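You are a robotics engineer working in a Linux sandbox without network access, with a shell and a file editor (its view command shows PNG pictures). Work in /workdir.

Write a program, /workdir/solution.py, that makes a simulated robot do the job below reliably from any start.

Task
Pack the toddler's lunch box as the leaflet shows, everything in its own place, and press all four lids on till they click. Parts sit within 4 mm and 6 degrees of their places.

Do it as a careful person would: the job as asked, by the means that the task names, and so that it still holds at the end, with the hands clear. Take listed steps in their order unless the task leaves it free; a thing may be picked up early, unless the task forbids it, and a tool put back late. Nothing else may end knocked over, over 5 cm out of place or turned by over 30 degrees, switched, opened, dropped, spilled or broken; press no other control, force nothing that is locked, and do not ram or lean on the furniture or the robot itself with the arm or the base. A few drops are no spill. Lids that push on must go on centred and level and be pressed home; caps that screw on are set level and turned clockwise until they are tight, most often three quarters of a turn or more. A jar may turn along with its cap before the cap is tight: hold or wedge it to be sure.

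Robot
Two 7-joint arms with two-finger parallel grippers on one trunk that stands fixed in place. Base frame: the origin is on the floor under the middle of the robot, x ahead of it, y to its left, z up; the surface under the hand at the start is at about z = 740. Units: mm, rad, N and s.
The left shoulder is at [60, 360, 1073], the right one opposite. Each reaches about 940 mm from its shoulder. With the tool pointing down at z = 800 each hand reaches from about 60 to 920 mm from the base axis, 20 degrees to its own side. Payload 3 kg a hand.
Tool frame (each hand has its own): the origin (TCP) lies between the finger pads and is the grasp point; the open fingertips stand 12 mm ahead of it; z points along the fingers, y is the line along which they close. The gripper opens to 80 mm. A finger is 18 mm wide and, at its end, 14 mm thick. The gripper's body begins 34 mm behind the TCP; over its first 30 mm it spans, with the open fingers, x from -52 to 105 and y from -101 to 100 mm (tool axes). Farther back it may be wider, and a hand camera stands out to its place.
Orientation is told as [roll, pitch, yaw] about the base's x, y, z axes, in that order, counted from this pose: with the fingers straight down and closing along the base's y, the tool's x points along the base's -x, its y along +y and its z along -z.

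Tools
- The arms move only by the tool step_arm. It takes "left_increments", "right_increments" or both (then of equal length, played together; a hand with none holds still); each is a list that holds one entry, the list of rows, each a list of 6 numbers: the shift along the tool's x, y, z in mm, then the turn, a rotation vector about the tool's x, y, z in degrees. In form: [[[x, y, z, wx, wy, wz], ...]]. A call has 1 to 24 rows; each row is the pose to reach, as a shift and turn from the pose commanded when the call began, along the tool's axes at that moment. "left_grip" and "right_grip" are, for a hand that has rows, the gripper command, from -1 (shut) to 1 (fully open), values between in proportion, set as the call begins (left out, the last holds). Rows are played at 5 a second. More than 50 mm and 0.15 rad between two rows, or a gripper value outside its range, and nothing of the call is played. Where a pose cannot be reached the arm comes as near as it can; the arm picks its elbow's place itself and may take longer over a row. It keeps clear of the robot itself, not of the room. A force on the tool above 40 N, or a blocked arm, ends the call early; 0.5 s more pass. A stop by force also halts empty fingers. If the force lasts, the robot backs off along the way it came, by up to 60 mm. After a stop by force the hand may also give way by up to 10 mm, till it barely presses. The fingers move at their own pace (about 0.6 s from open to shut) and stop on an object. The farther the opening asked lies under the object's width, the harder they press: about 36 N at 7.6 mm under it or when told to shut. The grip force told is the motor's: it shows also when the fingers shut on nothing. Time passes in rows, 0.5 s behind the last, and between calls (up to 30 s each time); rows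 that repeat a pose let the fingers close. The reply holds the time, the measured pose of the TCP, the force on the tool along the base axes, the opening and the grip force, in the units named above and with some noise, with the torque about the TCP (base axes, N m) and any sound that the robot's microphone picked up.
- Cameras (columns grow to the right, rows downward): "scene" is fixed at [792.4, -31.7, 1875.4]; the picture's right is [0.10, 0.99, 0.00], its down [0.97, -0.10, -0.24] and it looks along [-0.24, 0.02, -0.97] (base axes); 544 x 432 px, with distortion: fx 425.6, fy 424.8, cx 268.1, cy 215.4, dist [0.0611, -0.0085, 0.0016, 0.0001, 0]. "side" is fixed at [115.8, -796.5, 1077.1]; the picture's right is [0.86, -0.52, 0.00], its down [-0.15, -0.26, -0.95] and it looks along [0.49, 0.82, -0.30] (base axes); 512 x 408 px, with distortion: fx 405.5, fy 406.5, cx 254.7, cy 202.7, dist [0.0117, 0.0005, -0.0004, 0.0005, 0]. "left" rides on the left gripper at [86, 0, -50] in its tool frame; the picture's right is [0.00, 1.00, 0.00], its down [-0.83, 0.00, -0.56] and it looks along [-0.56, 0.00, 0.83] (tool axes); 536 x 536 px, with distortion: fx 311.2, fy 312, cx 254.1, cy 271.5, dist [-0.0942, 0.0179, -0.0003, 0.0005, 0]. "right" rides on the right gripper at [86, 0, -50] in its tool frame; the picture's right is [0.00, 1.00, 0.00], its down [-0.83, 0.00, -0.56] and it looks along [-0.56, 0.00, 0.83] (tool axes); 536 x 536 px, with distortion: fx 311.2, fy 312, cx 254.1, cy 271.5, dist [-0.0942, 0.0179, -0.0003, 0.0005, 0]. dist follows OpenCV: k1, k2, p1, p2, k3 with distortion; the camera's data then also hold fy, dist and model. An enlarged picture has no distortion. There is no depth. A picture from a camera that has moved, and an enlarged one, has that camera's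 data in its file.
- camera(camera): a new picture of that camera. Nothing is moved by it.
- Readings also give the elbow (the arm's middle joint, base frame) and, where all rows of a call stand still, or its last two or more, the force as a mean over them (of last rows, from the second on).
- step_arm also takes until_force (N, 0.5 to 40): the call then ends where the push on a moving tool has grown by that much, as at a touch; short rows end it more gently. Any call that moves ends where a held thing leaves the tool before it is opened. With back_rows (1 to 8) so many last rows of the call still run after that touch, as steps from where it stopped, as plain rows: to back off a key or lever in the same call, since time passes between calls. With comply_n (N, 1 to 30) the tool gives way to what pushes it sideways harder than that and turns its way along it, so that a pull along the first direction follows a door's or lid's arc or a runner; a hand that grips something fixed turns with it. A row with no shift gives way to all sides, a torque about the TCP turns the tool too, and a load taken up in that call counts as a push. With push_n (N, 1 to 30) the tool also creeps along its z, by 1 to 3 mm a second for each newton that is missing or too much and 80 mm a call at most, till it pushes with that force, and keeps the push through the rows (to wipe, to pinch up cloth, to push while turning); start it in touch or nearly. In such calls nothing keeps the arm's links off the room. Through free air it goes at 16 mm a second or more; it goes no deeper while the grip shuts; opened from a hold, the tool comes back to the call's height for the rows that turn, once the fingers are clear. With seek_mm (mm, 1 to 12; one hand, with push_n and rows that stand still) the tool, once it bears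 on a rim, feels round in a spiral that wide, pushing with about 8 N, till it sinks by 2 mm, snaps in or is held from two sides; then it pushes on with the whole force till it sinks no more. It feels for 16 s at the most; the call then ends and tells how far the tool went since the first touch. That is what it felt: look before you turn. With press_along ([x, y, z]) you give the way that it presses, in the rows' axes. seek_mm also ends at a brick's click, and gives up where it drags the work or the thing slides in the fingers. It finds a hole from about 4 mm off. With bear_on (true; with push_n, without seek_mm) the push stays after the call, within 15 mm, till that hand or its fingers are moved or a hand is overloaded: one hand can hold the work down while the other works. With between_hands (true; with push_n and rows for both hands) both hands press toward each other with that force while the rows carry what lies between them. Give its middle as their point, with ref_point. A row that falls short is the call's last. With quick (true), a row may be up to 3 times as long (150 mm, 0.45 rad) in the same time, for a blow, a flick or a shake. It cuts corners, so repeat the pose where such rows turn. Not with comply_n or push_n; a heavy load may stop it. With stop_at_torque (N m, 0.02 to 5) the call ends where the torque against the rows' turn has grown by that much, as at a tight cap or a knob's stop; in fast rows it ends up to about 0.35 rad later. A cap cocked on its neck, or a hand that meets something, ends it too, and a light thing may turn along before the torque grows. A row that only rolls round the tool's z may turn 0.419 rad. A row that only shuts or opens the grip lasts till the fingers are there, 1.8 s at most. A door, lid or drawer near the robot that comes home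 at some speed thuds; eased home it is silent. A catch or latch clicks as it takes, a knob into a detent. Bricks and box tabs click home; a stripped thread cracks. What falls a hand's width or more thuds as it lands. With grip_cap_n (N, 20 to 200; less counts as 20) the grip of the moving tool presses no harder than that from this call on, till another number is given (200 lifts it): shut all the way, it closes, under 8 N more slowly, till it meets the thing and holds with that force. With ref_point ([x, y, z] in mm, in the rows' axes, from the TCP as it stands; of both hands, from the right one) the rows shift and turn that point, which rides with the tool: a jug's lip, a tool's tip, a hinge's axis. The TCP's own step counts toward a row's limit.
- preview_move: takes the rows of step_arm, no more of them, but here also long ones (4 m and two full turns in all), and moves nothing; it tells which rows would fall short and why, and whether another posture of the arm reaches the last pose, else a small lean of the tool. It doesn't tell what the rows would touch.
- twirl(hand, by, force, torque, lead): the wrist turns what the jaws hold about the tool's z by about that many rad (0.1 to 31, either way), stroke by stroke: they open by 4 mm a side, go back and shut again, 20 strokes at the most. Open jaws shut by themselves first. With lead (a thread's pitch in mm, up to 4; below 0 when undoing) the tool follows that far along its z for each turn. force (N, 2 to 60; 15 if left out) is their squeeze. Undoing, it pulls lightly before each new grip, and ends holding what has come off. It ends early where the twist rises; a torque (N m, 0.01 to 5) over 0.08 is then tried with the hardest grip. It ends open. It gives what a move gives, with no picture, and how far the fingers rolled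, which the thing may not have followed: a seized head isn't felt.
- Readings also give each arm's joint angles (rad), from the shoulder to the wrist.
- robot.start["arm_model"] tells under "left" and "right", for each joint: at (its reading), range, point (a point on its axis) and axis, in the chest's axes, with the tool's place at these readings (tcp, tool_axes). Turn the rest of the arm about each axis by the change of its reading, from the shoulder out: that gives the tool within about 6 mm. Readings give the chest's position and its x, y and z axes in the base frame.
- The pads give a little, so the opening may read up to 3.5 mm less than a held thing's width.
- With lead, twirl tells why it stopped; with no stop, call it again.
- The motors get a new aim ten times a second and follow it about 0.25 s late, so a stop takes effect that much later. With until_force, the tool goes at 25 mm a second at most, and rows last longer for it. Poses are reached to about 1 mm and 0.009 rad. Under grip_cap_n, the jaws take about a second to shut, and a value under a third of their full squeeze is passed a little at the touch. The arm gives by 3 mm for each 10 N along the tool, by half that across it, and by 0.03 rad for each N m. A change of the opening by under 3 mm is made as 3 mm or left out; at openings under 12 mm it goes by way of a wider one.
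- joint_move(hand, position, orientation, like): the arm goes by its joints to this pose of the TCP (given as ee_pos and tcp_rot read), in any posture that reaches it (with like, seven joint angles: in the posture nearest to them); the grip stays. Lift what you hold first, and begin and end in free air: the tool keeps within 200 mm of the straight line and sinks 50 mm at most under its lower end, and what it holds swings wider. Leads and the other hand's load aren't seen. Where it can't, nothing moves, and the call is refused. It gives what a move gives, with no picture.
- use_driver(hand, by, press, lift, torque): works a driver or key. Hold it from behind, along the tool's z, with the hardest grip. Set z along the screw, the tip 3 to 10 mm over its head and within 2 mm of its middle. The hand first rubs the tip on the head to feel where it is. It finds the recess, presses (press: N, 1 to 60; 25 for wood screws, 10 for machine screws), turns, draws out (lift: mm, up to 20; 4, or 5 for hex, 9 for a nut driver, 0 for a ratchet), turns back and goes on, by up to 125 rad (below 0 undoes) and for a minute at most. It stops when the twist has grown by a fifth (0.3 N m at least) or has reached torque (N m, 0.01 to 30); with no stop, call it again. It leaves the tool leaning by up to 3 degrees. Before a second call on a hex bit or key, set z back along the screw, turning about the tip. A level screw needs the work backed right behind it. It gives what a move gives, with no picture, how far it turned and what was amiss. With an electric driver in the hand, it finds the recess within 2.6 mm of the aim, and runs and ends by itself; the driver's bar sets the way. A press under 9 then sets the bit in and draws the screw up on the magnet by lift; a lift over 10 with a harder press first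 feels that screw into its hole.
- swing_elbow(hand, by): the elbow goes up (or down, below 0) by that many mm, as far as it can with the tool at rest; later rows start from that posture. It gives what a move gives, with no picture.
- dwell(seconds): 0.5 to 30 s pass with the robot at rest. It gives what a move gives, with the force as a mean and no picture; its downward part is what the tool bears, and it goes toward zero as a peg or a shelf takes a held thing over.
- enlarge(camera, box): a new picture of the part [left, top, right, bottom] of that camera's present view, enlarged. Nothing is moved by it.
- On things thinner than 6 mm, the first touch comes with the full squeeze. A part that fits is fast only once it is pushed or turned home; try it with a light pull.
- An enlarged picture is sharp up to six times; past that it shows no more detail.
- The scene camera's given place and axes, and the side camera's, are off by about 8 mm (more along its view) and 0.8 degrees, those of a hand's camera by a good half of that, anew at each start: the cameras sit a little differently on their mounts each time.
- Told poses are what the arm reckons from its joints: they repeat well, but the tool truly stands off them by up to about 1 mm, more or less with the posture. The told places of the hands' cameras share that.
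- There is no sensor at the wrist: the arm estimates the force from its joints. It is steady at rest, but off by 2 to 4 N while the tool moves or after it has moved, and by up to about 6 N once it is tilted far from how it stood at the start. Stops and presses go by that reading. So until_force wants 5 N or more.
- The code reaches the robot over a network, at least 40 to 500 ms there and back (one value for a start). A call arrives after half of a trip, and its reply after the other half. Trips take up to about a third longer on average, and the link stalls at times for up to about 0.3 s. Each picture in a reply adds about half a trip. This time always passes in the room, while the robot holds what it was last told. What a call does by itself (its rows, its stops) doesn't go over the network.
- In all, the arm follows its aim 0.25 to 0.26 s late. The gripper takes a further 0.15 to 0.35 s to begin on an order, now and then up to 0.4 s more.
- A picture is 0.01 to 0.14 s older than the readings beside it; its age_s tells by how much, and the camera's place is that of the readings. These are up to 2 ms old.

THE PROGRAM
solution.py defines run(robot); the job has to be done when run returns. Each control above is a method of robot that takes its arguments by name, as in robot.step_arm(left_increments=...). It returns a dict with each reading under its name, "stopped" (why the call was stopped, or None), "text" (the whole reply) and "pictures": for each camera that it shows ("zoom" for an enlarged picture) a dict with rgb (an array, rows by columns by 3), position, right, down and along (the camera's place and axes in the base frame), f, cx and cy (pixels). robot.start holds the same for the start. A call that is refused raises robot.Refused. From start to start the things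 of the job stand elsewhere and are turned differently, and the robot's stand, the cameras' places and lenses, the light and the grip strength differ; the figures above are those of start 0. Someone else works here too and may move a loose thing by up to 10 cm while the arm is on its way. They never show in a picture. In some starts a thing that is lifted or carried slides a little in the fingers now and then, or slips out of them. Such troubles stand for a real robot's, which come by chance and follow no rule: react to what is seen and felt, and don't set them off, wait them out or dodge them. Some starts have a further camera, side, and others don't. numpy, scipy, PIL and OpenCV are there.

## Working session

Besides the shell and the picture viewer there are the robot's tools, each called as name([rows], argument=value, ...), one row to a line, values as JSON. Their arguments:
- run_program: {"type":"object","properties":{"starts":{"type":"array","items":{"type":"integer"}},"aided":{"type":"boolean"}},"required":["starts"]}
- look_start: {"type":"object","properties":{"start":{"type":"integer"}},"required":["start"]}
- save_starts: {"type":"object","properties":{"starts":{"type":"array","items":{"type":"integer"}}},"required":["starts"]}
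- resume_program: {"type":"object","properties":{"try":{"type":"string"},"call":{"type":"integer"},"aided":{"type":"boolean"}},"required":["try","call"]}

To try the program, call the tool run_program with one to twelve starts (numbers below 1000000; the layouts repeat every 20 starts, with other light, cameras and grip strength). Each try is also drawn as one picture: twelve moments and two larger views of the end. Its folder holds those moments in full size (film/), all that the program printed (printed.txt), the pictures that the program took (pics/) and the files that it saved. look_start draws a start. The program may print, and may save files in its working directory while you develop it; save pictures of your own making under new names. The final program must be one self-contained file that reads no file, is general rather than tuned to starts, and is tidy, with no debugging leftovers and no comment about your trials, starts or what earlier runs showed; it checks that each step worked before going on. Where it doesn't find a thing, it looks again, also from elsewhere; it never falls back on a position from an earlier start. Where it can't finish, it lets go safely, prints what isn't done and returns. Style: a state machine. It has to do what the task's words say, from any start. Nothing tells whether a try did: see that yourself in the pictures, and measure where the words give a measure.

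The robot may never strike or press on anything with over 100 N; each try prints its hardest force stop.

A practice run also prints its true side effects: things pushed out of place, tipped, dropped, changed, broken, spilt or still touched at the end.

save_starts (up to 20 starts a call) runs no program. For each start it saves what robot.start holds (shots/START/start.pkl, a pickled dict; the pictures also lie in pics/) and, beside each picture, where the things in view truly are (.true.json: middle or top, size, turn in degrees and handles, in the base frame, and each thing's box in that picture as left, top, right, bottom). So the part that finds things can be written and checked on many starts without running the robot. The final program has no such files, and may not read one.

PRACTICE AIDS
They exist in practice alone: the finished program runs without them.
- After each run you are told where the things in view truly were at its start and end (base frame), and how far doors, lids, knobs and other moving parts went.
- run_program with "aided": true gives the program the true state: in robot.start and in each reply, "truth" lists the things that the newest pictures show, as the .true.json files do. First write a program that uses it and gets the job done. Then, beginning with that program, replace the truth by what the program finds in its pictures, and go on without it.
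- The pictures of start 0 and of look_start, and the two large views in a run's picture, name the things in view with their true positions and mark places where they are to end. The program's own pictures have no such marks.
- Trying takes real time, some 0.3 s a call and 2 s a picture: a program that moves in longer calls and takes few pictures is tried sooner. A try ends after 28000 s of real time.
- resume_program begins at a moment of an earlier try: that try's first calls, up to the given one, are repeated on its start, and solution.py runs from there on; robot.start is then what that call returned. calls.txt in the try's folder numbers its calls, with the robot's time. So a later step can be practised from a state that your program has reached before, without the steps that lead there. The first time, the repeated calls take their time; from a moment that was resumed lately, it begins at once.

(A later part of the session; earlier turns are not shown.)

```bash
cd /workdir; sed -n 150,260p runs/037_start121/dbg.txt; cat runs/037_start121/printed.txt
```

```text
    load_in_hand rice cake v300 s0.70 n136 d[0.8 0.1 0.6] a0.6 err[ 0.2  0.  -0.1] y0.0 t1/1
    load_in_hand rice cake v300 s0.65 n142 d[ 1.1  0.3 -1. ] a17.5 err[ 0.5  0.3 -4.7] y0.0 t18/1
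    follow_box lunch box v300 s0.93 n165 d[-1.3 -0.7 -0. ] a0.0 err[ 0.1 -0.1 -0.7] y-0.0 t0/0
    load_in_hand rice cake v303 s0.76 n136 d[ 0.8 -0.3  0.8] a1.4 err[-0.1  0.1  0.1] y0.0 t1/1
    load_in_hand rice cake v303 s0.70 n142 d[ 1.1 -0.  -0.9] a17.3 err[ 0.2  0.3 -4.7] y0.0 t17/1
    follow_box lunch box v303 s0.99 n137 d[-0.1 -0.  -0. ] a0.0 err[ 0.  -0.1 -0.7] y0.0 t0/0
    lower #307 d[ 0.6 -0.2  0.3] w45.4/1.4
    follow_box lunch box v311 s0.97 n230 d[-0.2 -0.2 -0.1] a0.0 err[-0.2 -0.4 -0.8] y0.0 t0/0
    measure rice cake v311 s0.96 n77 d[0.1 0.6 0.3] a0.0 err[-0.6 -0.3 -7. ] y0.0 t0/0
    CHECK off[0.1 0.6 0. ] TRUE-err[-0.5 -0.5  0. ] y0.0 t0/0
FIND sandwich #311 t651 cpu41 j3 0.2 0.3
  plan left c41 at[713.  426.9 751.3] pick t0 c0 o69 l0.0 g(0,p0) place z809 fall41 
    relocate sandwich v314 s0.85 n116 d[ 0.9 -0.5 -0.3] a0.1 err[ 1.9 -0.6 -0. ] y-0.3 t0/0
    close_in sandwich v316 s0.58 n164 d[-0.1 -0.3  0.2] a0.2 err[ 1.8 -0.9  0.2] y-0.1 t0/0
    grasp #320 w49.0/5.2
    load_in_hand sandwich v323 s0.84 n150 d[0.5 1.  0.6] a0.2 err[ 1.1 -0.3  0. ] y90.0 t0/1
    load_in_hand sandwich v323 s0.84 n147 d[0.5 1.1 3.8] a0.3 err[ 1.  -0.2  0.2] y-90.0 t1/1
    follow_box lunch box v323 s0.98 n101 d[1.6 0.9 0.2] a0.2 err[ 1.4  0.5 -0.5] y0.2 t0/0
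    lower #327 d[ 0.5  0.7 -0. ] w49.0/5.4
    follow_box lunch box v331 s1.00 n228 d[-0.4  0.1  0.1] a0.1 err[ 1.1  0.7 -0.5] y0.1 t0/0
    measure sandwich v331 s0.97 n96 d[ 0.1  0.1 -0.1] a0.3 err[  0.5   0.2 -10.5] y-0.2 t0/0
    CHECK off[0.1 0.1 0. ] TRUE-err[-0.5 -0.5  0. ] y0.0 t0/0
FIND rice cake #331 t690 cpu42 j3 0.2 0.1
  plan left c47 at[578.5 241.7 758.5] pick t0 c0 o69 l0.0 g(0,p0) place z757 fall0 VIA [720.  20. 740.]
    relocate rice cake v333 s0.93 n169 d[ 0.8  0.3 -0.5] a4.3 err[ 1.4  0.  -0. ] y0.0 t0/0
    close_in rice cake v335 s0.14 n169 d[1.3 0.2 0. ] a0.0 err[-20.3  48.2  -0. ] y0.0 t0/0
rice cake: it is not under the hand
RECOVER rice cake #335 t698 cpu43 j3 0.1 0.1
FIND rice cake #337 t702 cpu43 j3 0.1 0.1
  plan left c47 at[579.4 242.  758. ] pick t0 c0 o69 l0.0 g(0,p0) place z757 fall0 VIA [720.  20. 740.]
    relocate rice cake v339 s0.14 n169 d[-2.1  5.4  0. ] a7.3 err[-23.7  53.4  -0. ] y0.0 t0/0
  plan right c18 at[602.6 194.3 758. ] pick t0 c2 o69 l0.0 g(0,p0) place z793 fall16 
    relocate rice cake v342 s0.99 n169 d[-1.7 -0.3 -0.1] a2.8 err[-0.1 -0.  -0.1] y0.0 t0/0
    close_in rice cake v344 s0.99 n169 d[-0.   0.1  0.3] a0.3 err[-0.1  0.1  0.2] y0.0 t0/0
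     #348 r [600.2 194.7 768.8] F[ 0.2 -0.3  0.8] w39.4/9.3 row 3 (right hand): the held thing left the tool; the commanded  
    grasp #349 w45.4/1.7
    load_in_hand rice cake v352 s0.71 n138 d[-0.  -0.2 -0.4] a0.9 err[-0.9  0.4  0.4] y0.0 t1/0
    load_in_hand rice cake v352 s0.59 n142 d[ 0.7  0.1 -2.5] a17.2 err[-0.1  0.8 -4.6] y0.0 t17/0
    follow_box lunch box v352 s0.96 n173 d[-1.  -0.7 -0. ] a0.1 err[ 0.  -0.1 -0.7] y0.0 t0/0
    lower #356 d[ 0.1 -0.   0.4] w45.4/0.8
    follow_box lunch box v360 s0.98 n230 d[-0.  -0.6 -0.1] a0.0 err[-0.  -0.7 -0.8] y-0.0 t0/0
    measure rice cake v360 s0.96 n77 d[-0.6 -0.2  0.3] a0.6 err[-0.1 -0.3 -7. ] y0.0 t0/0
    CHECK off[-0.6 -0.2  0. ] TRUE-err[0.5 0.5 0. ] y0.0 t0/0
FIND sandwich #360 t747 cpu45 j3 0.2 0.3
  plan left c27 at[589.5 377.9 758.9] pick t14 c8 o69 l0.0 g(0,p0) place z809 fall19 
    relocate sandwich v363 s0.87 n116 d[ 0.8  0.6 -1. ] a12.1 err[ 1.3  0.5 -0.1] y1.0 t12/11
    relocate sandwich v363 s0.91 n116 d[ 0.7  0.7 -0.9] a2.5 err[1.3 0.5 0. ] y1.0 t12/11
    close_in sandwich v365 s0.87 n164 d[ 0.4 -0.5 -0. ] a0.3 err[ 1.6 -0.  -0. ] y0.7 t12/11
    grasp #369 w49.0/5.4
    load_in_hand sandwich v372 s0.75 n142 d[ 0.4  0.3 -0.1] a0.7 err[ 0.7 -0.3  0.5] y90.0 t1/1
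    load_in_hand sandwich v372 s0.75 n142 d[0.3 0.3 2.9] a0.6 err[ 0.7 -0.3  0.5] y89.9 t0/1
    follow_box lunch box v372 s0.97 n98 d[1.  0.4 0.3] a0.1 err[ 1.  -0.3 -0.4] y0.1 t0/0
    lower #376 d[-0.6  0.1  0.3] w49.0/5.5
    follow_box lunch box v380 s0.99 n228 d[0.1 0.4 0.3] a0.0 err[ 1.1  0.1 -0.4] y0.1 t0/0
    measure sandwich v380 s1.00 n96 d[-0.6  0.1  0.6] a0.1 err[ 0.9  0.6 -9.8] y0.2 t0/0
    CHECK off[-0.6  0.1  0. ] TRUE-err[0.5 0.5 0. ] y0.0 t0/0
FIND fork #380 t786 cpu46 j3 0.2 0.1
fork: there is none that a hand can take
RECOVER fork #380 t786 cpu46 j3 0.2 0.1
FIND fork #380 t786 cpu46 j3 0.2 0.1
     #390 unwind
    relocate fork v401 s0.86 n80 d[ 1.5  0.9 -0.3] a0.2 err[ 0.6  0.4 -0.3] y0.3 t0/0
     #406 l [ 477.2 -163.7  815.2] F[-1.7 -2.3 -0.5] w20.5/0.1  ['heard: thud']
    relocate fork v408 s0.06 n80 d[-6.5 -0.7  0. ] a0.3 err[114.1 -21.1 739.7] y-50.0 t0/180
  DRAWN CLEAR
  plan right c69 at[ 476.6 -145.5  747.7] pick t3 c15 o35 l3.0 g(-16,p0) place z809 fall47 
    relocate fork v411 s0.05 n80 d[-3.2  1.1  0. ] a5.0 err[117.4 -19.4 739.7] y-54.7 t0/180
    relocate fork v413 s0.05 n160 d[-3.4 -0.1  0. ] a4.8 err[117.2 -20.5 739.7] y-54.5 t0/180
fork: it is no longer where it was
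RECOVER fork #413 t872 cpu54 j3 0.3 0.2
FIND fork #414 t874 cpu54 j3 0.3 0.2
fork: there is none that a hand can take
RECOVER fork #432 t911 cpu55 j3 0.4 0.2
FIND fork #432 t911 cpu55 j3 0.4 0.2
     #443 unwind
fork: there is none that a hand can take
RECOVER fork #451 t950 cpu56 j3 0.3 0.1
FIND fork #451 t950 cpu56 j3 0.3 0.1
fork: there is none that a hand can take
RECOVER fork #469 t986 cpu57 j3 0.4 0.0
FIND fork #469 t986 cpu57 j3 0.4 0.0
     #480 unwind
fork: there is none that a hand can take
RECOVER fork #488 t1025 cpu58 j3 0.3 0.3
FIND fork #488 t1025 cpu58 j3 0.3 0.3
     #490 unwind
fork: there is none that a hand can take
RECOVER fork #507 t1064 cpu59 j3 0.4 0.3
FIND fork #507 t1064 cpu59 j3 0.4 0.3
     #518 unwind
fork: there is none that a hand can take
RECOVER fork #526 t1102 cpu61 j3 0.3 0.2
FIND fork #526 t1102 cpu61 j3 0.3 0.2
fork: there is none that a hand can take
RECOVER fork #544 t1139 cpu62 j3 0.4 0.1
FIND fork #544 t1139 cpu62 j3 0.4 0.1
     #555 unwind
fork: there is none that a hand can take
RECOVER fork #563 t1179 cpu63 j3 0.3 0.2
FIND fork #563 t1179 cpu63 j3 0.3 0.2
     #565 unwind
fork: there is none that a hand can take
Not done: fork, spoon, ice pack, box lid
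END #583 t1222 cpu64
```

View /workdir/runs/037_start121/film.png

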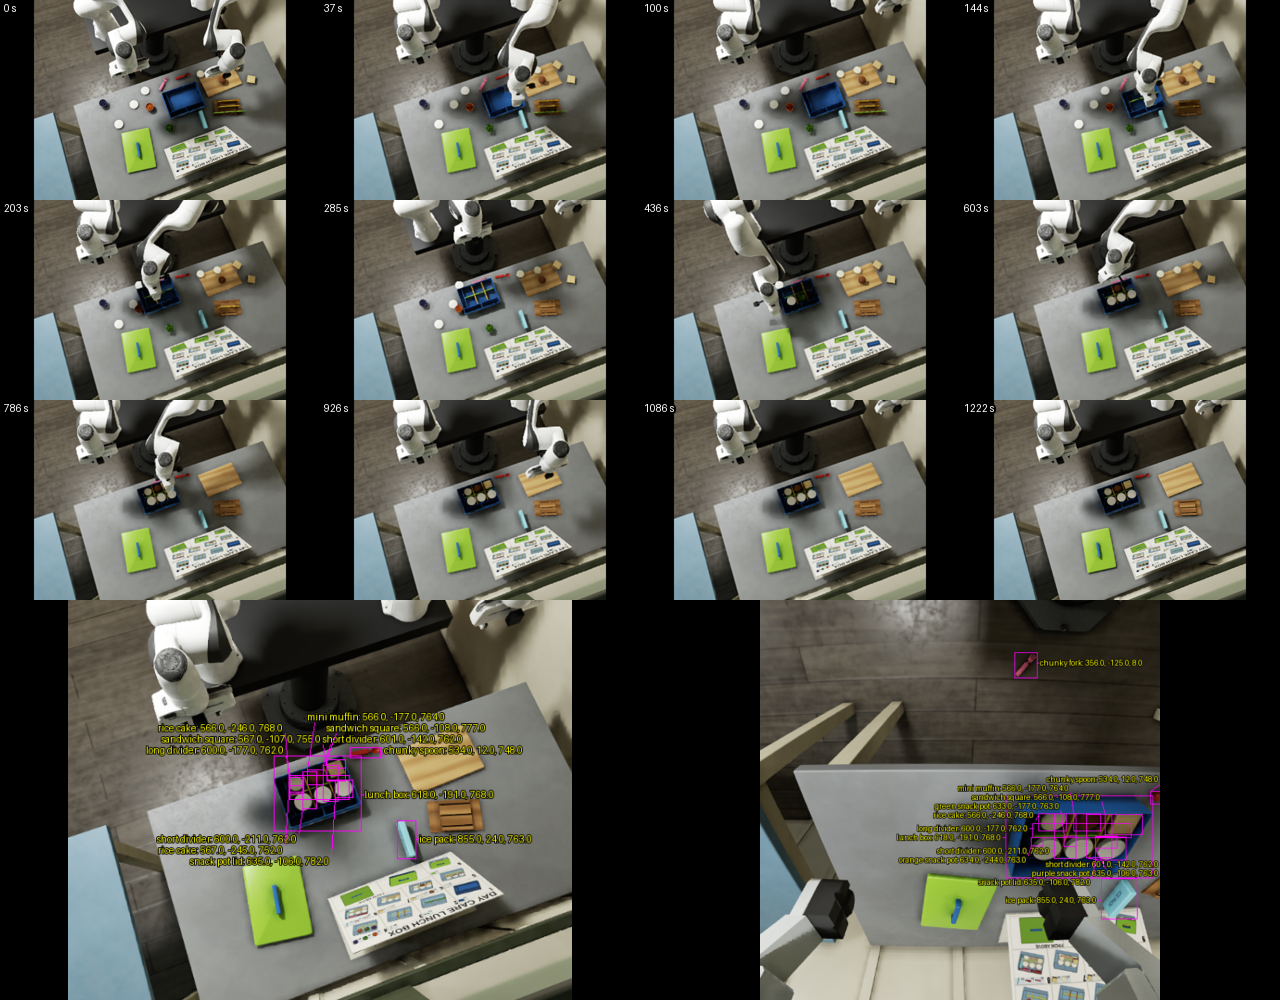

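```bash
cd /workdir; cat src/a_core.py src/b_shapes.py
```

```text
"""Packs a toddler's lunch box as its leaflet shows, with two arms and their hand cameras.

The program is a state machine (class Packer). It calibrates both hand cameras on the box,
surveys the table, and takes each part through find, plan, grasp, carry, set, press and check.
Poses are 4 x 4 matrices in the base frame; lengths are in mm, angles in rad, forces in N.
"""
from contextlib import suppress
from copy import copy
from dataclasses import dataclass, field, replace
from functools import cached_property, lru_cache
from itertools import product

import cv2
import numpy as np
from scipy.spatial.transform import Rotation

TABLE = 740.0
DEG, QUARTER = np.pi / 180, np.pi / 2
UP = np.array([0.0, 0.0, 1.0])


# ----------------------------------------------------------------------------- geometry

def turn(vector):
    """Rotation matrix of a rotation vector."""
    return cv2.Rodrigues(np.asarray(vector, float))[0]


def turn_vector(matrix):
    return Rotation.from_matrix(matrix).as_rotvec()


def pose(position=(0, 0, 0), rotation=None):
    result = np.eye(4)
    result[:3, 3] = position
    if rotation is not None:
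        result[:3, :3] = rotation
    return result


def level(x, y, z, yaw=0.0):
    return pose((x, y, z), turn((0, 0, yaw)))


def inverse(frame):
    return pose(-frame[:3, :3].T @ frame[:3, 3], frame[:3, :3].T)


def apply(frame, points):
    return np.asarray(points, float) @ frame[:3, :3].T + frame[:3, 3]


def shifted(frame, shift):
    return pose(frame[:3, 3] + shift, frame[:3, :3])


def raised_to(frame, height):
    return shifted(frame, UP * (height - frame[2, 3]))


def unit(vector):
    return vector / (np.linalg.norm(vector, axis=-1, keepdims=True) + 1e-12)


def wrap(angle, period=2 * np.pi):
    return (angle + period / 2) % period - period / 2


def lean_of(axis):
    """The horizontal rotation vector that takes the vertical to this axis."""
    across = np.array([-axis[1], axis[0], 0.0])
    return unit(across) * np.arctan2(np.linalg.norm(across), axis[2])


def tilt_of(frame):
    return np.arccos(np.clip(frame[2, 2], -1, 1))


def yaw_of(frame):
    upright = turn(-lean_of(frame[:3, 2])) @ frame[:3, :3]
    return np.arctan2(upright[1, 0], upright[0, 0])


def gap(first, second):
    """Horizontal distance between two poses."""
    return np.linalg.norm(first[:2, 3] - second[:2, 3])


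def angle_between(first, second):
    return np.arccos(np.clip((np.trace(first[:3, :3].T @ second[:3, :3]) - 1) / 2, -1, 1))


def disc(radius):
    return cv2.getStructuringElement(cv2.MORPH_ELLIPSE, (2 * radius + 1,) * 2)


DOWN = pose(rotation=np.diag([-1.0, 1.0, -1.0]))


def tool(position, yaw, lean=(0, 0, 0)):
    """Tool pose with the fingers down, turned by yaw and then leant by a rotation vector."""
    return pose(position, turn(lean) @ turn((0, 0, yaw))) @ DOWN


# ----------------------------------------------------------------------------- arms

STILL = [0.0] * 6
FINGERTIP = 12.0            # ahead of the TCP
OUT_OF_REACH = "out of reach"


class Fault(Exception):
    """A step did not work; the state machine decides what follows."""


class Arm:
    """One arm: what it can reach, its straight moves and its gripper."""

    HAND, WRIST, UPPER_ARM, FOREARM, SPAN = 207.0, 88.0, 327.0, 393.0, 715.0
    ELBOW_ROOM = 290.0      # kept from the other hand's home

    def __init__(self, robot, name, readings):
        self.robot, self.name, self.readings = robot, name, readings
        self.side = 1 if name == "left" else -1
        self.shoulder = np.array([60.0, 360.0 * self.side, 1073.0])
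        self.home = tool((380, 440 * self.side, 1060), 0)
        self.mount, self.balance = np.zeros(6), np.ones(3)      # its camera's pose error and colour cast
        self.handicap = 0.0                                     # added to the cost of its plans
        self.clicked = False

    def read(self, key):
        return self.readings[f"{self.name}_{key}"]

    @property
    def pose(self):
        rotation = Rotation.from_euler("xyz", self.read("tcp_rot")).as_matrix()
        return pose(self.read("ee_pos"), rotation) @ DOWN

    @property
    def opening(self):
        return self.read("grip_width")

    @property
    def wound(self):
        """How far the upper arm has crept round its own axis."""
        return abs(self.read("joint angles")[2])

    def bearing(self, position):
        offset = position - self.shoulder
        return np.arctan2(offset[1], offset[0])

    def twist(self, frame):
        """The hand's turn from the middle of the last joint's range."""
        return wrap(yaw_of(frame @ DOWN) - self.bearing(frame[:3, 3]) + self.side * 45 * DEG)

    def reserve(self, frame):
        """How much farther the arm could stretch at this pose."""
        axis = frame[:3, 2]
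        offset = frame[:3, 3] - self.HAND * axis - self.shoulder
        along = offset @ axis
        across = np.sqrt(max(offset @ offset - along ** 2, 0))
        return self.SPAN - np.hypot(along, across - self.WRIST)

    def wrist_bend(self, frame):
        """About how far the hand is bent in from the line of the forearm."""
        offset = frame[:3, 3] - self.HAND * frame[:3, 2] - self.shoulder
        outward = unit(offset * (1, 1, 0))
        across, rise = offset @ outward - self.WRIST, offset[2]
        span = np.hypot(across, rise)
        opening = np.arccos(np.clip((self.FOREARM ** 2 + span ** 2 - self.UPPER_ARM ** 2) / (2 * self.FOREARM * span), -1, 1))
        return 78 * DEG + np.arctan2(rise, across) - opening - np.arcsin(frame[:3, 2] @ outward)

    def reaches(self, frame):
        return (0 < self.reserve(frame) < 540 and abs(self.twist(frame)) < 157 * DEG
                and self.wrist_bend(frame) > -22 * DEG
                and np.linalg.norm(frame[:2, 3] * (1, -1) - self.home[:2, 3]) > self.ELBOW_ROOM)

    def within_reach(self, frame):
        """The pose, drawn in towards the shoulder as far as need be."""
        inward = unit((self.shoulder - frame[:3, 3]) * (1, 1, 0))
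        nearer = (shifted(frame, distance * inward) for distance in range(0, 300, 10))
        return next((near for near in nearer if self.reaches(near) and self.reserve(near) > 12), frame)

    def line(self, start, end, step):
        """Poses from start to end, turning the way that the last joint allows."""
        ends = []
        for frame in (start, end):
            yaw = self.twist(frame) + self.bearing(frame[:3, 3]) - self.side * 45 * DEG
            ends.append(np.r_[frame[:3, 3], yaw, lean_of(-frame[:3, 2])])
        change = ends[1] - ends[0]
        angle = abs(change[3]) + np.linalg.norm(change[4:])
        count = int(np.ceil(max(np.linalg.norm(change[:3]) / step, angle / 0.135, 1)))
        values = ends[0] + np.arange(1, count + 1)[:, None] / count * change
        return [tool(value[:3], value[3], value[4:]) for value in values]

    def rows(self, frames):
        steps = inverse(self.pose) @ np.array(frames)
        return [[*map(float, step[:3, 3]), *map(float, turn_vector(step[:3, :3]) / DEG)] for step in steps]

    def call(self, rows, opening=None, **options):
        if opening is not None:
            options[f"{self.name}_grip"] = float(np.clip(opening / 40 - 1, -1, 1))
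        reply = self.robot.step_arm(**{f"{self.name}_increments": [rows]}, **options)
        self.readings.update(reply)
        self.clicked |= "snap" in reply["text"].partition("heard")[2]
        return reply

    def move(self, *goals, step=45.0, **options):
        """Goes through the goals in straight lines; returns why it stopped early, or None."""
        frames, start = [], self.pose
        for goal in goals:
            frames += self.line(start, goal, step)
            start = goal
        frames.append(start)
        for first in range(0, len(frames), 24):
            reply = self.call(self.rows(frames[first:first + 24]), **options)
            if reply["stopped"]:
                return reply["stopped"]
            if OUT_OF_REACH in reply["text"] and np.linalg.norm(
                    self.pose[:3, 3] - frames[first:first + 24][-1][:3, 3]) > 3:
                return OUT_OF_REACH
        return None

    def grip(self, opening, rows=3):
        """Drives the jaws to this opening with the arm at rest."""
        if self.call([STILL] * rows, opening)["stopped"]:
            self.call([STILL] * rows)

    def holds(self, soft=False):
        """Whether the jaws press on something. The press on soft food is faint, so it is felt several times."""
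        for _ in range(4):
            if self.read("grip_force") > (0.5 if soft else 5) and self.opening > 1.5:
                return True
            self.readings.update(self.robot.dwell(seconds=0.5))
        return False

    def unwind(self):
        """Brings the joints back to their plain posture; the hand has to be at home."""
        plain = [0.25 * self.side, -0.7, 0.0, 2.73, 0.0, 1.1, 0.25 * self.side]
        with suppress(self.robot.Refused):
            self.readings.update(self.robot.joint_move(
                hand=self.name, position=self.read("ee_pos"), orientation=self.read("tcp_rot"), like=plain))


# ----------------------------------------------------------------------------- the parts

def ring(length, width, radius, z, steps=6):
    """A rectangle with round corners (a circle if the radius is half its size) at height z."""
    angles = np.linspace(0, np.pi / 2, steps)
    corners = []
    for quarter, (sx, sy) in enumerate([(1, 1), (-1, 1), (-1, -1), (1, -1)]):
        a = angles + quarter * np.pi / 2
        corners.append(np.c_[sx * (length / 2 - radius) + radius * np.cos(a),
                             sy * (width / 2 - radius) + radius * np.sin(a), np.full(steps, z)])
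    return np.vstack(corners)


def circle(radius, z):
    return ring(2 * radius, 2 * radius, radius, z, 13)


def slab(length, width, height, corner, edge, at=(0, 0, 0)):
    """Surface points of an upright block or disc with rounded edges, its foot at `at`."""
    rings = []
    for angle in np.linspace(0, np.pi / 2, 4):
        inset, rise = edge * (1 - np.cos(angle)), edge * (1 - np.sin(angle))
        for z in (rise, height - rise):
            rings.append(ring(length - 2 * inset, width - 2 * inset, max(corner - inset, 0), z,
                              13 if corner > 10 else 4))
    return np.vstack(rings) + at


def block(x, y, z):
    """The eight corners of a block given by its extents."""
    return np.array([(a, b, c) for a in x for b in y for c in z], float)


def lying(points, rotation):
    """The frame of a body that is turned by a rotation vector and rests on the level z = 0."""
    frame = pose(rotation=turn(rotation))
    placed = apply(frame, points)
    return shifted(frame, -np.r_[(placed.min(0) + placed.max(0))[:2] / 2, placed[:, 2].min()])


@dataclass(eq=False)
class Kind:
    """A sort of thing. Its frame stands in the middle of its foot, x along its length."""
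    name: str
    colour: str
    symmetry: int                               # equal turns about z; 0 for round
    hulls: list                                 # convex bodies that show: (points, colour)
    faces: list = field(default_factory=list)   # flat faces, anticlockwise: (points, colour)
    solids: list = None                         # convex bodies that hide things and stop the hand
    count: int = 1
    falls: tuple = ()                           # turns to the other ways in which it may be lying
    tumbles: tuple = ()                         # and to those in which it may land when dropped

    def __post_init__(self):
        self.solids = self.solids or [points for points, _ in self.hulls]
        self.points = np.vstack([points for points, _ in self.hulls])
        self.centres = [(points.min(0) + points.max(0)) / 2 for points, _ in self.hulls]
        self.size = np.ptp(self.points, axis=0)
        self.middle = np.array([0, 0, self.size[2] / 2])
        self.rests = [np.eye(4)] + [lying(self.points, np.array(fall) * DEG) for fall in self.falls]
        self.landings = self.rests + [lying(self.points, np.array(fall) * DEG) for fall in self.tumbles]


def gripped(kind, opening):
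    """A thing as it looks in the jaws: soft food is squeezed, and the long divider's sides mirror the box."""
    if kind is LONG_DIVIDER:
        return Kind(kind.name, kind.colour, kind.symmetry, [(kind.points, "mirroring lime")])
    scale = (1, min((opening + 1) / kind.size[1], 1) if kind in FOOD else 1, 1)
    hulls, faces = ([(points * scale, colour) for points, colour in parts] for parts in (kind.hulls, kind.faces))
    return Kind(kind.name, kind.colour, kind.symmetry, hulls, faces)


def crown(kind):
    """A thing as it looks in a compartment, where its sides are in the dark."""
    colour = "reddish" if kind in CUTLERY else kind.colour
    tops = [(points[points[:, 2] > points[:, 2].max() - 2], colour) for points, _ in kind.hulls]
    return Kind(kind.name, colour, kind.symmetry, tops)


def make_pot(colour):
    body = np.vstack([circle(21.8, 0), circle(23, 3.5), circle(25, 38)])
    return Kind(f"{colour} pot", colour, 0, [(body, colour)], tumbles=([0, 87, 0],))


def make_disc(name, diameter, height, edge, count):
    return Kind(name, "white", 0, [(slab(diameter, diameter, height, diameter / 2, edge), "white")],
                [(circle(diameter / 2 - 0.15, height - 0.7 * edge), "white")], count=count)


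def make_divider(name, colour, length, count):
    body = np.vstack([ring(length - 8, 3.4, 0, 0, 1), ring(length, 3.4, 0, 5, 1), ring(length, 3.4, 0, 36, 1)])
    return Kind(name, colour, 2, [(body, colour)], count=count, tumbles=([90, 0, 0],))


def make_cutlery(name, colour, head):
    handle = slab(62, 16.5, 15.5, 3.3, 3.3, (-21, 0, 0))
    return Kind(name, colour, 1, [(handle, colour), (head, colour)], tumbles=([90, 0, 0],))


def make_sandwich():
    jam = np.array([[25, -22, 9.7], [25, 22, 9.7], [25, 22, 14], [25, -22, 14]])
    faces = [(apply(level(0, 0, 0, k * np.pi / 2), jam), "jam") for k in range(4)]
    return Kind("sandwich", "bread", 4, [(slab(50, 50, 22, 3, 2.5), "bread")], faces, count=2)


def make_muffin():
    dome = [circle(25.3 * np.cos(a), 25.5 + 16 * np.sin(a)) for a in np.radians([0, 15, 30, 45, 60, 75, 88])]
    case = np.vstack([circle(17.8, 0), circle(24.3, 25.3)])
    return Kind("muffin", "brown", 0, [(np.vstack(dome), "brown"), (case, "white")], falls=([0, 75, 0],))


def make_box():
    body = np.vstack([ring(172, 238, 5, 1.3), ring(172, 238, 5, RIM - 1), ring(170.6, 236.6, 4.4, RIM)])
    walls = [block((s * 83, s * 86), (-119, 119), (0, RIM)) for s in (-1, 1)]
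    walls += [block((-86, 86), (s * 116, s * 119), (0, RIM)) for s in (-1, 1)]
    return Kind("lunch box", "blue", 1, [(body, "blue")], solids=walls + PARTITIONS)


def make_cover():
    plate = slab(245.5, 180, 13, 8, 5)
    return Kind("box lid", "lime", 2, [(plate, "lime")], solids=[plate, block((-45, 45), (-7, 7), (13, 38))])


def make_leaflet():
    """It leans back from its foot, along its own y."""
    sheet = np.array([(x, 150 * k, 2 + 265 * k) for x in (-210.5, 210.5) for k in (0, 1)])
    steps = [block((-208, 208), (2.5 * k + 4, 155), (0, 4.5 * k + 4.5)) for k in range(60)]
    return Kind("leaflet", "white", 1, [(sheet, "white")], solids=steps)


FLOOR, RIM, SLOTS = 4.0, 56.0, (-36, 0, 36)
PARTITIONS = [block((47, 50), (-116, 116), (0, 40)), block((-83, 47), (-90, -87), (0, 40)),
              block((50, 83), (-1.5, 1.5), (0, 40))]
BOX, COVER, LEAFLET = make_box(), make_cover(), make_leaflet()
BOARD = Kind("cutting board", "wood", 2, [(slab(250, 165, 10, 4, 3), "wood")])
RACK = Kind("rack", "tan", 2, [(slab(170, 106, 6, 1, 1), "tan")],
            solids=[block((-85, 85), (-53, 53), (0, 6))] + [
                block((-50, 50), (y + s * 3, y + s * 9), (0, 17)) for y in SLOTS for s in (-1, 1)])
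LONG_DIVIDER = make_divider("long divider", "lime", 201, 1)
SHORT_DIVIDER = make_divider("short divider", "yellow", 128, 2)
ORANGE_POT, GREEN_POT, PURPLE_POT = (make_pot(colour) for colour in ("orange", "green", "purple"))
POT_LID = make_disc("pot lid", 56.7, 11.3, 1.5, 3)
RICE_CAKE = make_disc("rice cake", 50, 16, 2.8, 2)
SANDWICH, MUFFIN = make_sandwich(), make_muffin()
FORK = make_cutlery("fork", "pink", slab(29.6, 21.7, 4, 1.5, 1.5, (37, 0, 4.65)))
SPOON = make_cutlery("spoon", "red", np.vstack([circle(8.4, 3.5), circle(12, 8.7)]) * (1.18, 1, 1) + (37.3, 0, 0))
ICE_PACK = Kind("ice pack", "ice", 2, [(slab(118.3, 20.2, 45.6, 3.7, 3.7), "ice")], tumbles=([90, 0, 0],))
SUPPORTS, DIVIDERS = (BOARD, RACK), (LONG_DIVIDER, SHORT_DIVIDER)
POTS, FOOD, CUTLERY = (ORANGE_POT, GREEN_POT, PURPLE_POT), (RICE_CAKE, SANDWICH, MUFFIN), (FORK, SPOON)
LONG = (*CUTLERY, ICE_PACK)
PARTS = (*DIVIDERS, *POTS, POT_LID, *FOOD, *LONG)
KINDS = (BOX, LEAFLET, COVER) + SUPPORTS + PARTS
```

```bash
cd /workdir; cat src/e_plan.py
```

```text
# ----------------------------------------------------------------------------- planning

def surface(solids, spacing):
    """Points spread over the faces of blocks."""
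    points = []
    for solid in solids:
        low, high = solid.min(0), solid.max(0)
        axes = [np.linspace(a, b, int(np.ceil((b - a) / spacing)) + 1) for a, b in zip(low, high)]
        grid = np.stack(np.meshgrid(*axes), -1).reshape(-1, 3)
        points.append(grid[np.any((grid == low) | (grid == high), axis=1)])
    return np.vstack(points)


CAMERA = pose((86, 0, -50), turn((0, -34 * DEG, 0)))
BODY = np.vstack([surface([block((-29, 29), (-100, 100), (-56, -35)), block((-51, -30), (-45, 45), (-80, -58))], 11.0),
                  apply(CAMERA, surface([block((-12, 12), (-12, 12), (-18, 0))], 9.0))])
WRIST = surface([block((-33, 33), (-100, 100), (-105, -60)), block((-60, 60), (-60, 60), (-260, -110))], 30.0)


@lru_cache
def finger_points(opening):
    return surface(hand_blocks(opening)[1:], 4.8)


class Terrain:
    """The height of all that stands on the table, widened by three margins."""

    TIGHT, EASY, WIDE = 2, 5, 8

    def __init__(self, things, least=0.0):
        self.origin = WORK_AREA[0]
        heights = np.zeros(np.diff(WORK_AREA, axis=0)[0].astype(int), np.float32)
        solids = [apply(thing.frame, solid) for thing in things for solid in thing.kind.solids]
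        for solid in sorted(solids, key=lambda solid: solid[:, 2].max()):
            corners = ((solid[:, 1::-1] - self.origin[::-1]) * 16).astype(np.int32)
            cv2.fillConvexPoly(heights, cv2.convexHull(corners), float(solid[:, 2].max() - TABLE), shift=4)
        heights = np.maximum(heights, least)
        self.heights = {margin: cv2.dilate(heights, disc(margin)) for margin in (0, self.TIGHT, self.EASY, self.WIDE)}

    def under(self, points, margin):
        heights = self.heights[margin]
        cells = np.clip(np.rint(points[:, :2] - self.origin).astype(int), 0, np.array(heights.shape) - 1)
        return TABLE + heights[cells[:, 0], cells[:, 1]]

    def room(self, frame, points, margin):
        """How far points of a frame could sink before they touch."""
        placed = apply(frame, points)
        return (placed[:, 2] - self.under(placed, margin)).min()

    def hand_room(self, frame, opening, margin=TIGHT):
        return min(self.room(frame, finger_points(round(opening)), margin), self.room(frame, BODY, self.WIDE) - 1.5,
                   self.room(frame, WRIST, self.WIDE) - 10)


@dataclass
class Hold:
    """How the jaws take a kind of thing: they close along its y."""
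    height: float               # of the TCP over its foot
    width: float
    squeeze: float              # the opening asked
    offsets: tuple = (0,)       # along its length
    rolls: tuple = (0,)         # leans and
    skews: tuple = (0,)         # turns of the hand, in degrees, that it follows when the jaws shut
    soft: bool = False
    bite: float = 1.6           # how deep the fingertips are set on its top to drag it

    @property
    def release(self):
        return max(self.width + 6, 14)


ROLLS = (0, -3, 3, -6, 6, -9, 9, -12, 12, -16, 16, -20, 20)
HOLDS = {
    LONG_DIVIDER: Hold(32, 4, 0, (0, -15, 15, -55, 55), ROLLS),
    SHORT_DIVIDER: Hold(32, 4, 0, (-19, 19, 0), ROLLS),
    ORANGE_POT: Hold(39, 50, 42), GREEN_POT: Hold(39, 50, 42), PURPLE_POT: Hold(39, 50, 42),
    POT_LID: Hold(16.5, 57, 49), SANDWICH: Hold(24, 50, 47.4, (0, -8, 8), ROLLS[:5], soft=True, bite=0.7),
    RICE_CAKE: Hold(17, 50, 45.3, soft=True, bite=2.0),
    MUFFIN: Hold(31, 50, 45, skews=(0, -8, 8, -16, 16), soft=True, bite=4.0),
    FORK: Hold(18, 16, 10, (-16, -2, -34), ROLLS), SPOON: Hold(18, 16, 10, (-16, -2, -34), ROLLS),
    ICE_PACK: Hold(46, 20, 13, (0, -18, 18, -34, 34, -47, 47), ROLLS), COVER: Hold(36, 14, 0, (0, -15, 15), ROLLS[:5]),
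}
FLAT_ICE_PACK = Hold(33, 45.6, 38, (-44, 44, 0), ROLLS[:5])


def hold_of(kind, grasp):
    return FLAT_ICE_PACK if kind is ICE_PACK and abs(grasp[2, 1]) > 0.7 else HOLDS[kind]


@dataclass
class Option:
    """One way to take a thing or to put it down."""
    cost: float
    tool: np.ndarray
    opening: float = 0.0        # of the jaws on their way down
    fall: float = 0.0           # how far the tool stays above where it would be with more room


@dataclass
class Plan:
    cost: float
    arm: Arm
    thing: Thing
    grasp: np.ndarray           # the tool in the thing's frame
    pick: Option
    place: Option
    spot: np.ndarray = None     # where the thing is put down on its way, if it is

    @property
    def hold(self):
        return hold_of(self.thing.kind, self.grasp)

    def adapt_pick(self, terrain):
        """Brings the pick up to date; returns whether it is still much the same."""
        old, self.pick = self.pick, best_pick(self.arm, self.thing, self.grasp, terrain, self.pick.tool)
        return (self.pick.cost < old.cost + 20 and gap(self.pick.tool, old.tool) < 12
                and angle_between(self.pick.tool, old.tool) < 20 * DEG)

    def set_aside(self, grasp, things, arms):
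        """Changes the plan to putting the held thing down, where it came from or at a free spot."""
        kind, terrain = self.thing.kind, Terrain(things)
        spots = [] if kind in DIVIDERS else free_spots(self.thing, things, terrain, arms)
        if not self.thing.perched and tilt_of(self.thing.frame) < 3 * DEG:
            spots.insert(0, self.thing.frame)
        for spot in spots:
            place = best_place(self.arm, kind, equals(kind, spot), grasp, terrain, self.arm.pose)
            if place.cost < np.inf and place.fall < 4 and (self.spot is None or gap(spot, self.spot) > 50):
                self.grasp, self.place, self.spot = grasp, place, spot
                return


@dataclass
class Drag:
    """The fingertips on a thing's top take it to a goal, as the tool goes from start to end."""
    arm: Arm
    goal: np.ndarray
    start: np.ndarray
    end: np.ndarray
    opening: float
    bite: float


def spins(kind):
    count = kind.symmetry or 24
    return [level(0, 0, 0, 2 * np.pi * k / count) for k in range(count)]


def grasps(kind, roll=0.0):
    """The tool frames in which a thing that is rolled over by so much can be held, with what each costs."""
    side = rolled(np.eye(4), kind, -roll)
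    hold = hold_of(kind, side)
    for offset, flip in product(hold.offsets, (0, np.pi) if kind.symmetry == 1 or roll else (0,)):
        for pitch in range(-88, 89, 8) if kind.symmetry == 0 and len(kind.landings) > 1 else range(-48, 49, 8):
            pads = side @ level(offset, 0, hold.height - 6, flip) @ pose(rotation=turn((0, pitch * DEG, 0)))
            lift = 6 + min(abs(pitch), 40) / 25
            yield pads @ pose((0, 0, lift)) @ DOWN, 0.1 * abs(offset - hold.offsets[0]) + 0.1 * abs(pitch)


def aligned(thing):
    """A thing's frame; a round one is turned so that its y is level."""
    if thing.kind.symmetry:
        return thing.frame
    return thing.frame @ level(0, 0, 0, np.arctan2(thing.frame[2, 1], thing.frame[2, 0]) if tilt_of(thing.frame) > 0.03
                               else -yaw_of(thing.frame))


def strain(arm, frame, like=None):
    """What an arm's posture costs, more if it is unlike a given one; infinite where it does not reach."""
    outward = np.cos(np.arctan2(frame[1, 2], frame[0, 2]) - arm.bearing(frame[:3, 3]))
    if not arm.reaches(frame) or tilt_of(frame @ DOWN) > (70 if outward > 0.85 else 51) * DEG:
        return np.inf
    if like is not None:
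        return strain(arm, frame) + 0.4 * angle_between(frame, like) / DEG
    twist, reserve = abs(arm.twist(frame)) / DEG, arm.reserve(frame)
    return (0.3 * tilt_of(frame @ DOWN) / DEG + 0.02 * twist + 0.2 * max(twist - 125, 0) + 0.3 * max(12 - reserve, 0)
            + 0.6 * max(8 - arm.wrist_bend(frame) / DEG, 0) + 0.02 * max(-arm.side * frame[1, 3] - 100, 0))


def best_pick(arm, thing, grasp, terrain, like=None):
    """The best tool pose from which the shutting jaws bring a thing into this grasp."""
    hold, frame, options = hold_of(thing.kind, grasp), aligned(thing), []
    for spin in spins(thing.kind):
        exact = frame @ spin @ grasp
        if abs(exact[2, 1]) < 0.45 and exact[2, 2] < -0.3 and arm.reserve(exact) > -70:
            for roll, skew in product(hold.rolls, hold.skews):
                pads = exact @ pose(rotation=turn((roll * DEG, 0, skew * DEG)))
                cost = abs(roll) + 0.15 * roll ** 2 + 1.5 * abs(skew) + 30 * abs(exact[2, 1])
                options.append(Option(strain(arm, pads, like) + cost, pads))
    spare = np.clip(thing.kind.size[2] + 6 - hold.height, 1.5, 5)
    best = Option(np.inf, frame)
    for option in sorted(options, key=lambda option: option.cost):
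        for extra, margin, penalty in ((19, Terrain.EASY, 0), (14, Terrain.TIGHT, 6), (9, Terrain.TIGHT, 16)):
            if option.cost + penalty < best.cost:
                opening = max(hold.width + extra, 14)
                lift = max(1.5 - terrain.hand_room(option.tool, opening, margin), 0)
                if lift < spare and option.cost + penalty + 3 * lift < best.cost:
                    best = Option(option.cost + penalty + 3 * lift, shifted(option.tool, UP * lift), opening, lift)
    return best


def set_down(arm, hold, pads, terrain, like):
    """The lowest that the tool can come towards this pose with room to let go."""
    if not arm.reaches(pads) and not arm.reaches(shifted(pads, UP * 30)):
        return Option(np.inf, pads)
    fall = max(1 - min(terrain.hand_room(pads, opening) for opening in (max(hold.width - 8 * hold.soft, 0), hold.release)), 0)
    pads = shifted(pads, UP * fall)
    return Option(strain(arm, pads, like) + fall, pads, hold.release, fall)


def best_place(arm, kind, goals, grasp, terrain, like=None):
    """goals are the frames at which the thing may be put, each with its cost."""
    options = []
    for goal, cost in goals:
        options.append(set_down(arm, hold_of(kind, grasp), goal @ grasp, terrain, like))
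        options[-1].cost += cost
    return min(options, key=lambda option: option.cost)


def equals(kind, goal):
    return [(goal @ spin, 0.0) for spin in spins(kind)]


def nearest_equal(kind, goal, frame):
    """Of the frames that put a thing at its goal, the one that is turned most like this frame."""
    if not kind.symmetry:
        return level(*goal[:3, 3], yaw_of(frame))
    return min((goal @ spin for spin in spins(kind)), key=lambda equal: angle_between(equal, frame))


def best_drag(arm, thing, goal, terrain):
    """The handiest Drag by this arm, or None."""
    kind, long = thing.kind, thing.kind.size[0] > 100
    opening, along = 20 if long else 28 if kind in (MUFFIN, *POTS) else 0, -18 if kind.symmetry == 1 else 0
    start = raised_to(thing.straightened, goal[2, 3])
    top = level(*thing.middle[:2], apply(start, kind.hulls[0][0])[:, 2].max(), np.arctan2(start[1, 0], start[0, 0]))
    heading, outward = unit(goal[:3, 3] - start[:3, 3]), np.cross(unit((start[:3, 3] - arm.shoulder) * (1, 1, 0)), UP)
    for lean in np.arange(0, 50, 8) * DEG:
        options = []
        for yaw, aside in product((90, 270), (0, -4, 4)) if long else product(range(0, 360, 15), (0,)):
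            hand = tool((0, 0, 0), yaw_of(top) + yaw * DEG, lean * outward)
            fingers = apply(hand, finger_points(opening))
            tips = fingers[fingers[:, 2] < fingers[:, 2].min() + 0.5].mean(0)
            hand = shifted(hand, apply(top, (along, aside, 0)) - tips)
            ends = hand, goal @ inverse(start) @ hand
            cost = strain(arm, ends[0], arm.pose) + strain(arm, ends[1]) + abs(aside)
            if cost < np.inf and min(terrain.hand_room(end, opening, 0) for end in ends) > 2:
                cramped = min(terrain.hand_room(end, opening) for end in ends) < 2
                rocking = abs(hand[:3, 0] @ heading) * (kind is MUFFIN)     # unless a finger is ahead and one behind
                options.append((cost + 100 * cramped + 150 * rocking, Drag(arm, goal, *ends, opening, HOLDS[kind].bite)))
        if options:
            return min(options, key=lambda option: option[0])[1]
    return None


def clearing(arms, things, thing):
    """The shortest Drag that brings a thing to where a hand can take it, or None."""
    kind, terrain = thing.kind, Terrain([other for other in things if other is not thing])
    foot, on_edge = rolled(thing.frame, kind, -thing.roll), kind is ICE_PACK and not thing.roll
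    slides = tilt_of(foot) < 5 * DEG and kind not in (*DIVIDERS, *POTS)
    plain = [grasp for grasp, _ in grasps(kind, thing.roll)
             if tilt_of(thing.straightened @ grasp @ DOWN) < (1 if on_edge else 25) * DEG]
    for distance, heading in product(range(20, 141, 20), range(0, 360, 180 if on_edge else 30) if slides else ()):
        along = turn((0, 0, yaw_of(foot) + heading * DEG))[:, 0]
        way = [shifted(thing.frame, along * reach) for reach in range(10, distance + 1, 10)]
        if all(terrain.room(frame, skin(kind), 0) > -1.5 for frame in way) and any(
                best_pick(arm, Thing(kind, way[-2]), grasp, terrain).cost < 25 for arm, grasp in product(arms, plain)):
            for drag in filter(None, (best_drag(arm, thing, way[-1], terrain) for arm in arms)):
                return drag
    return None


def free_spots(thing, others, terrain, arms):
    """Free, level places for a thing among the others, the handiest first."""
    heights = terrain.heights[0][::2, ::2]
    edges = cv2.morphologyEx(heights, cv2.MORPH_GRADIENT, np.ones((3, 3))) > 1
    room = 2 * cv2.distanceTransform(1 - edges.astype(np.uint8), cv2.DIST_L2, 5)
    among = cv2.convexHull(np.vstack([other.footprint for other in others + [thing] if other.kind is not LEAFLET]))
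    box = next(other.footprint for other in others if other.kind is BOX)
    needed = np.linalg.norm(thing.kind.size[:2]) / 2 + 8
    rated = []
    for i, j in 10 * np.argwhere(((heights < BOARD.size[2] + 1) & (room > needed))[::10, ::10]):
        place = WORK_AREA[0] + 2 * np.array([i, j])
        if covers(among, place, -45) and not covers(box, place):
            far = max(np.linalg.norm(place - arm.shoulder[:2]) for arm in arms)
            cost = (max(needed + 45 - room[i, j], 0) + 0.25 * max(far - 760, 0)
                    + 0.03 * np.linalg.norm(place - thing.middle[:2]))
            rated.append((cost, np.r_[place, TABLE + heights[i, j]]))
    chosen = []
    for _, place in sorted(rated, key=lambda entry: entry[0]):
        if len(chosen) < 5 and all(np.linalg.norm(place - other) > 70 for other in chosen):
            chosen.append(place)
    return [level(*place, yaw) for place in chosen for yaw in np.arange(8 if thing.kind.symmetry else 1) * np.pi / 4]


class Planner:
    """Finds the arm and the grasp with which a thing gets to its goal, if need be with a stop on the way."""

    DETOUR = 30.0   # the cost of a stop

    def __init__(self, arms, things, thing, goal):
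        self.arms, self.thing, self.kind, self.goals = arms, thing, thing.kind, equals(thing.kind, goal)
        self.others = [other for other in things if other is not thing]
        self.without, terrain = Terrain(self.others), Terrain(things)
        holds = [(arm, grasp, cost + arm.handicap) for arm in arms for grasp, cost in grasps(self.kind)]
        picks = [(arm, grasp, cost, best_pick(arm, thing, grasp, terrain)) for arm, grasp, cost in holds]
        self.picks = sorted((entry for entry in picks if entry[3].cost < np.inf), key=lambda e: e[2] + e[3].cost)[:24]
        straight = [(arm, grasp, cost + best_place(arm, self.kind, self.goals, grasp, self.without).cost)
                    for arm, grasp, cost in holds if tilt_of(grasp @ DOWN) < 10 * DEG]
        self.straight = sorted(straight, key=lambda entry: entry[2])[:8]

    def towards(self, goals, spot=None):
        places = [best_place(arm, self.kind, goals, grasp, self.without) for arm, grasp, _, _ in self.picks]
        return [Plan(cost + pick.cost + place.cost, arm, self.thing, grasp, pick, place, spot)
                for (arm, grasp, cost, pick), place in zip(self.picks, places) if place.cost < np.inf]

    def stops(self, spot):
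        """The frames in which the thing may be put down at a spot, each with its cost."""
        leans = [(0, 0.0)]
        if not self.kind.symmetry and tilt_of(self.thing.frame) > 45 * DEG:
            leans += [(lean * DEG, 1.2 * abs(lean)) for lean in (-24, -12, 12, 24)]
            leans += [(side * tilt_of(self.thing.frame), 70.0) for side in (-1, 1)]
        turns = [np.eye(4)] if self.kind.symmetry else spins(self.kind)
        return [(spot @ spin @ (lying(self.kind.points, (0, lean, 0)) if lean else np.eye(4)), cost)
                for lean, cost in leans for spin in turns]

    def onward(self, spot):
        """What it would cost to go on from a spot with a straight hand."""
        thing = Thing(self.kind, spot)
        return min([150] + [cost + best_pick(arm, thing, grasp, self.without).cost for arm, grasp, cost in self.straight])

    def best(self):
        plans = [plan for plan in self.towards(self.goals) if plan.place.fall < 62]
        for plan in plans:
            plan.cost += tilt_of(plan.grasp @ DOWN) / DEG
        if self.kind not in DIVIDERS and all(plan.cost > self.straight[0][2] + self.DETOUR for plan in plans):
            for spot in free_spots(self.thing, self.others, self.without, self.arms):
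                ways = [plan for plan in self.towards(self.stops(spot), spot) if plan.place.fall < 4]
                if ways:
                    plans.append(min(ways, key=lambda plan: plan.cost))
                    plans[-1].cost += self.DETOUR + self.onward(spot)
        return min(plans, key=lambda plan: plan.cost, default=None)


def righting(arms, things, thing):
    """The Plan for the next move of a long thing that has tumbled, or None.

    It is brought to where there is room, stood on its end, and laid down upright; these moves are rated last to first.
    """
    kind, others = thing.kind, [other for other in things if other is not thing]
    without = Terrain(others)
    spots = free_spots(thing, others, without, arms)
    holds = [(arm, grasp) for arm in arms for roll in {0, thing.roll} for grasp, _ in grasps(kind, roll)]

    def taking(stop, plans):
        terrain = Terrain(others + [stop])
        picks = [best_pick(plan.arm, stop, plan.grasp, terrain) for plan in plans]
        return min((replace(plan, cost=plan.cost + pick.cost + plan.arm.handicap, pick=pick)
                    for plan, pick in zip(plans, picks) if pick.cost < np.inf), key=lambda plan: plan.cost, default=None)

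    plans, best = [], None
    for rotation in (0, 0, 0), (0, -QUARTER, 0), (thing.roll, 0, 0):
        stops = [spot @ lying(kind.points, rotation) for spot in spots]
        onward = [taking(Thing(kind, stop), plans) for stop in stops] if plans else None
        goals = [(stop, 0.0) for stop in stops] if not plans else [(stop, plan.cost) for stop, plan in zip(stops, onward) if plan]
        plans = []
        for arm, grasp in holds if goals else ():
            if tilt_of(stops[0] @ grasp @ DOWN) < 70 * DEG:
                place = best_place(arm, kind, goals, grasp, without)
                if place.cost < np.inf and place.fall < 0.5:
                    plans.append(Plan(place.cost, arm, thing, grasp, None, place, place.tool @ inverse(grasp)))
        best = taking(thing, plans)
        if best or not plans:
            break
    return best


@lru_cache
def skin(kind):
    return surface(kind.solids, 7.0) if kind.size[0] > 60 else kind.points


def clear_height(frame, opening, load, terrain):
    """The height of the tool at which it and the points of its load pass well over everything."""
    room = terrain.hand_room(frame, opening, Terrain.WIDE)
    if load is not None:
        room = min(room, terrain.room(frame, load, Terrain.WIDE))
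    return frame[2, 3] - room + 10


def route(arm, goal, opening, load, terrain):
    """The corners of a low, free way from the hand's pose to the goal, or to just above what is there."""
    def drawn_in(frame, distance):
        return shifted(frame, distance * unit((arm.shoulder - frame[:3, 3]) * (1, 1, 0)))

    def frames_along(corners):
        return [frame for start, end in zip(corners, corners[1:]) for frame in arm.line(start, end, 14.0)]

    best_cost, best = np.inf, None
    for first, last in sorted(product((0, 70, 150), repeat=2), key=sum):
        if 0.3 * (first + last) + goal[2, 3] < best_cost:
            corners = [arm.pose, drawn_in(arm.pose, first), drawn_in(goal, last), goal]
            height = max(clear_height(frame, opening, load, terrain) for frame in frames_along(corners))
            corners = [raised_to(frame, max(frame[2, 3], height)) for frame in corners]
            cost = (max(height, goal[2, 3]) + 0.3 * (first + last)
                    + 100 * sum(not arm.reaches(frame) for frame in frames_along(corners)))
            if cost < best_cost:
                best_cost, best = cost, corners
    return best + [best[-1], raised_to(goal, max(goal[2, 3], clear_height(goal, opening, load, terrain)))]
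```

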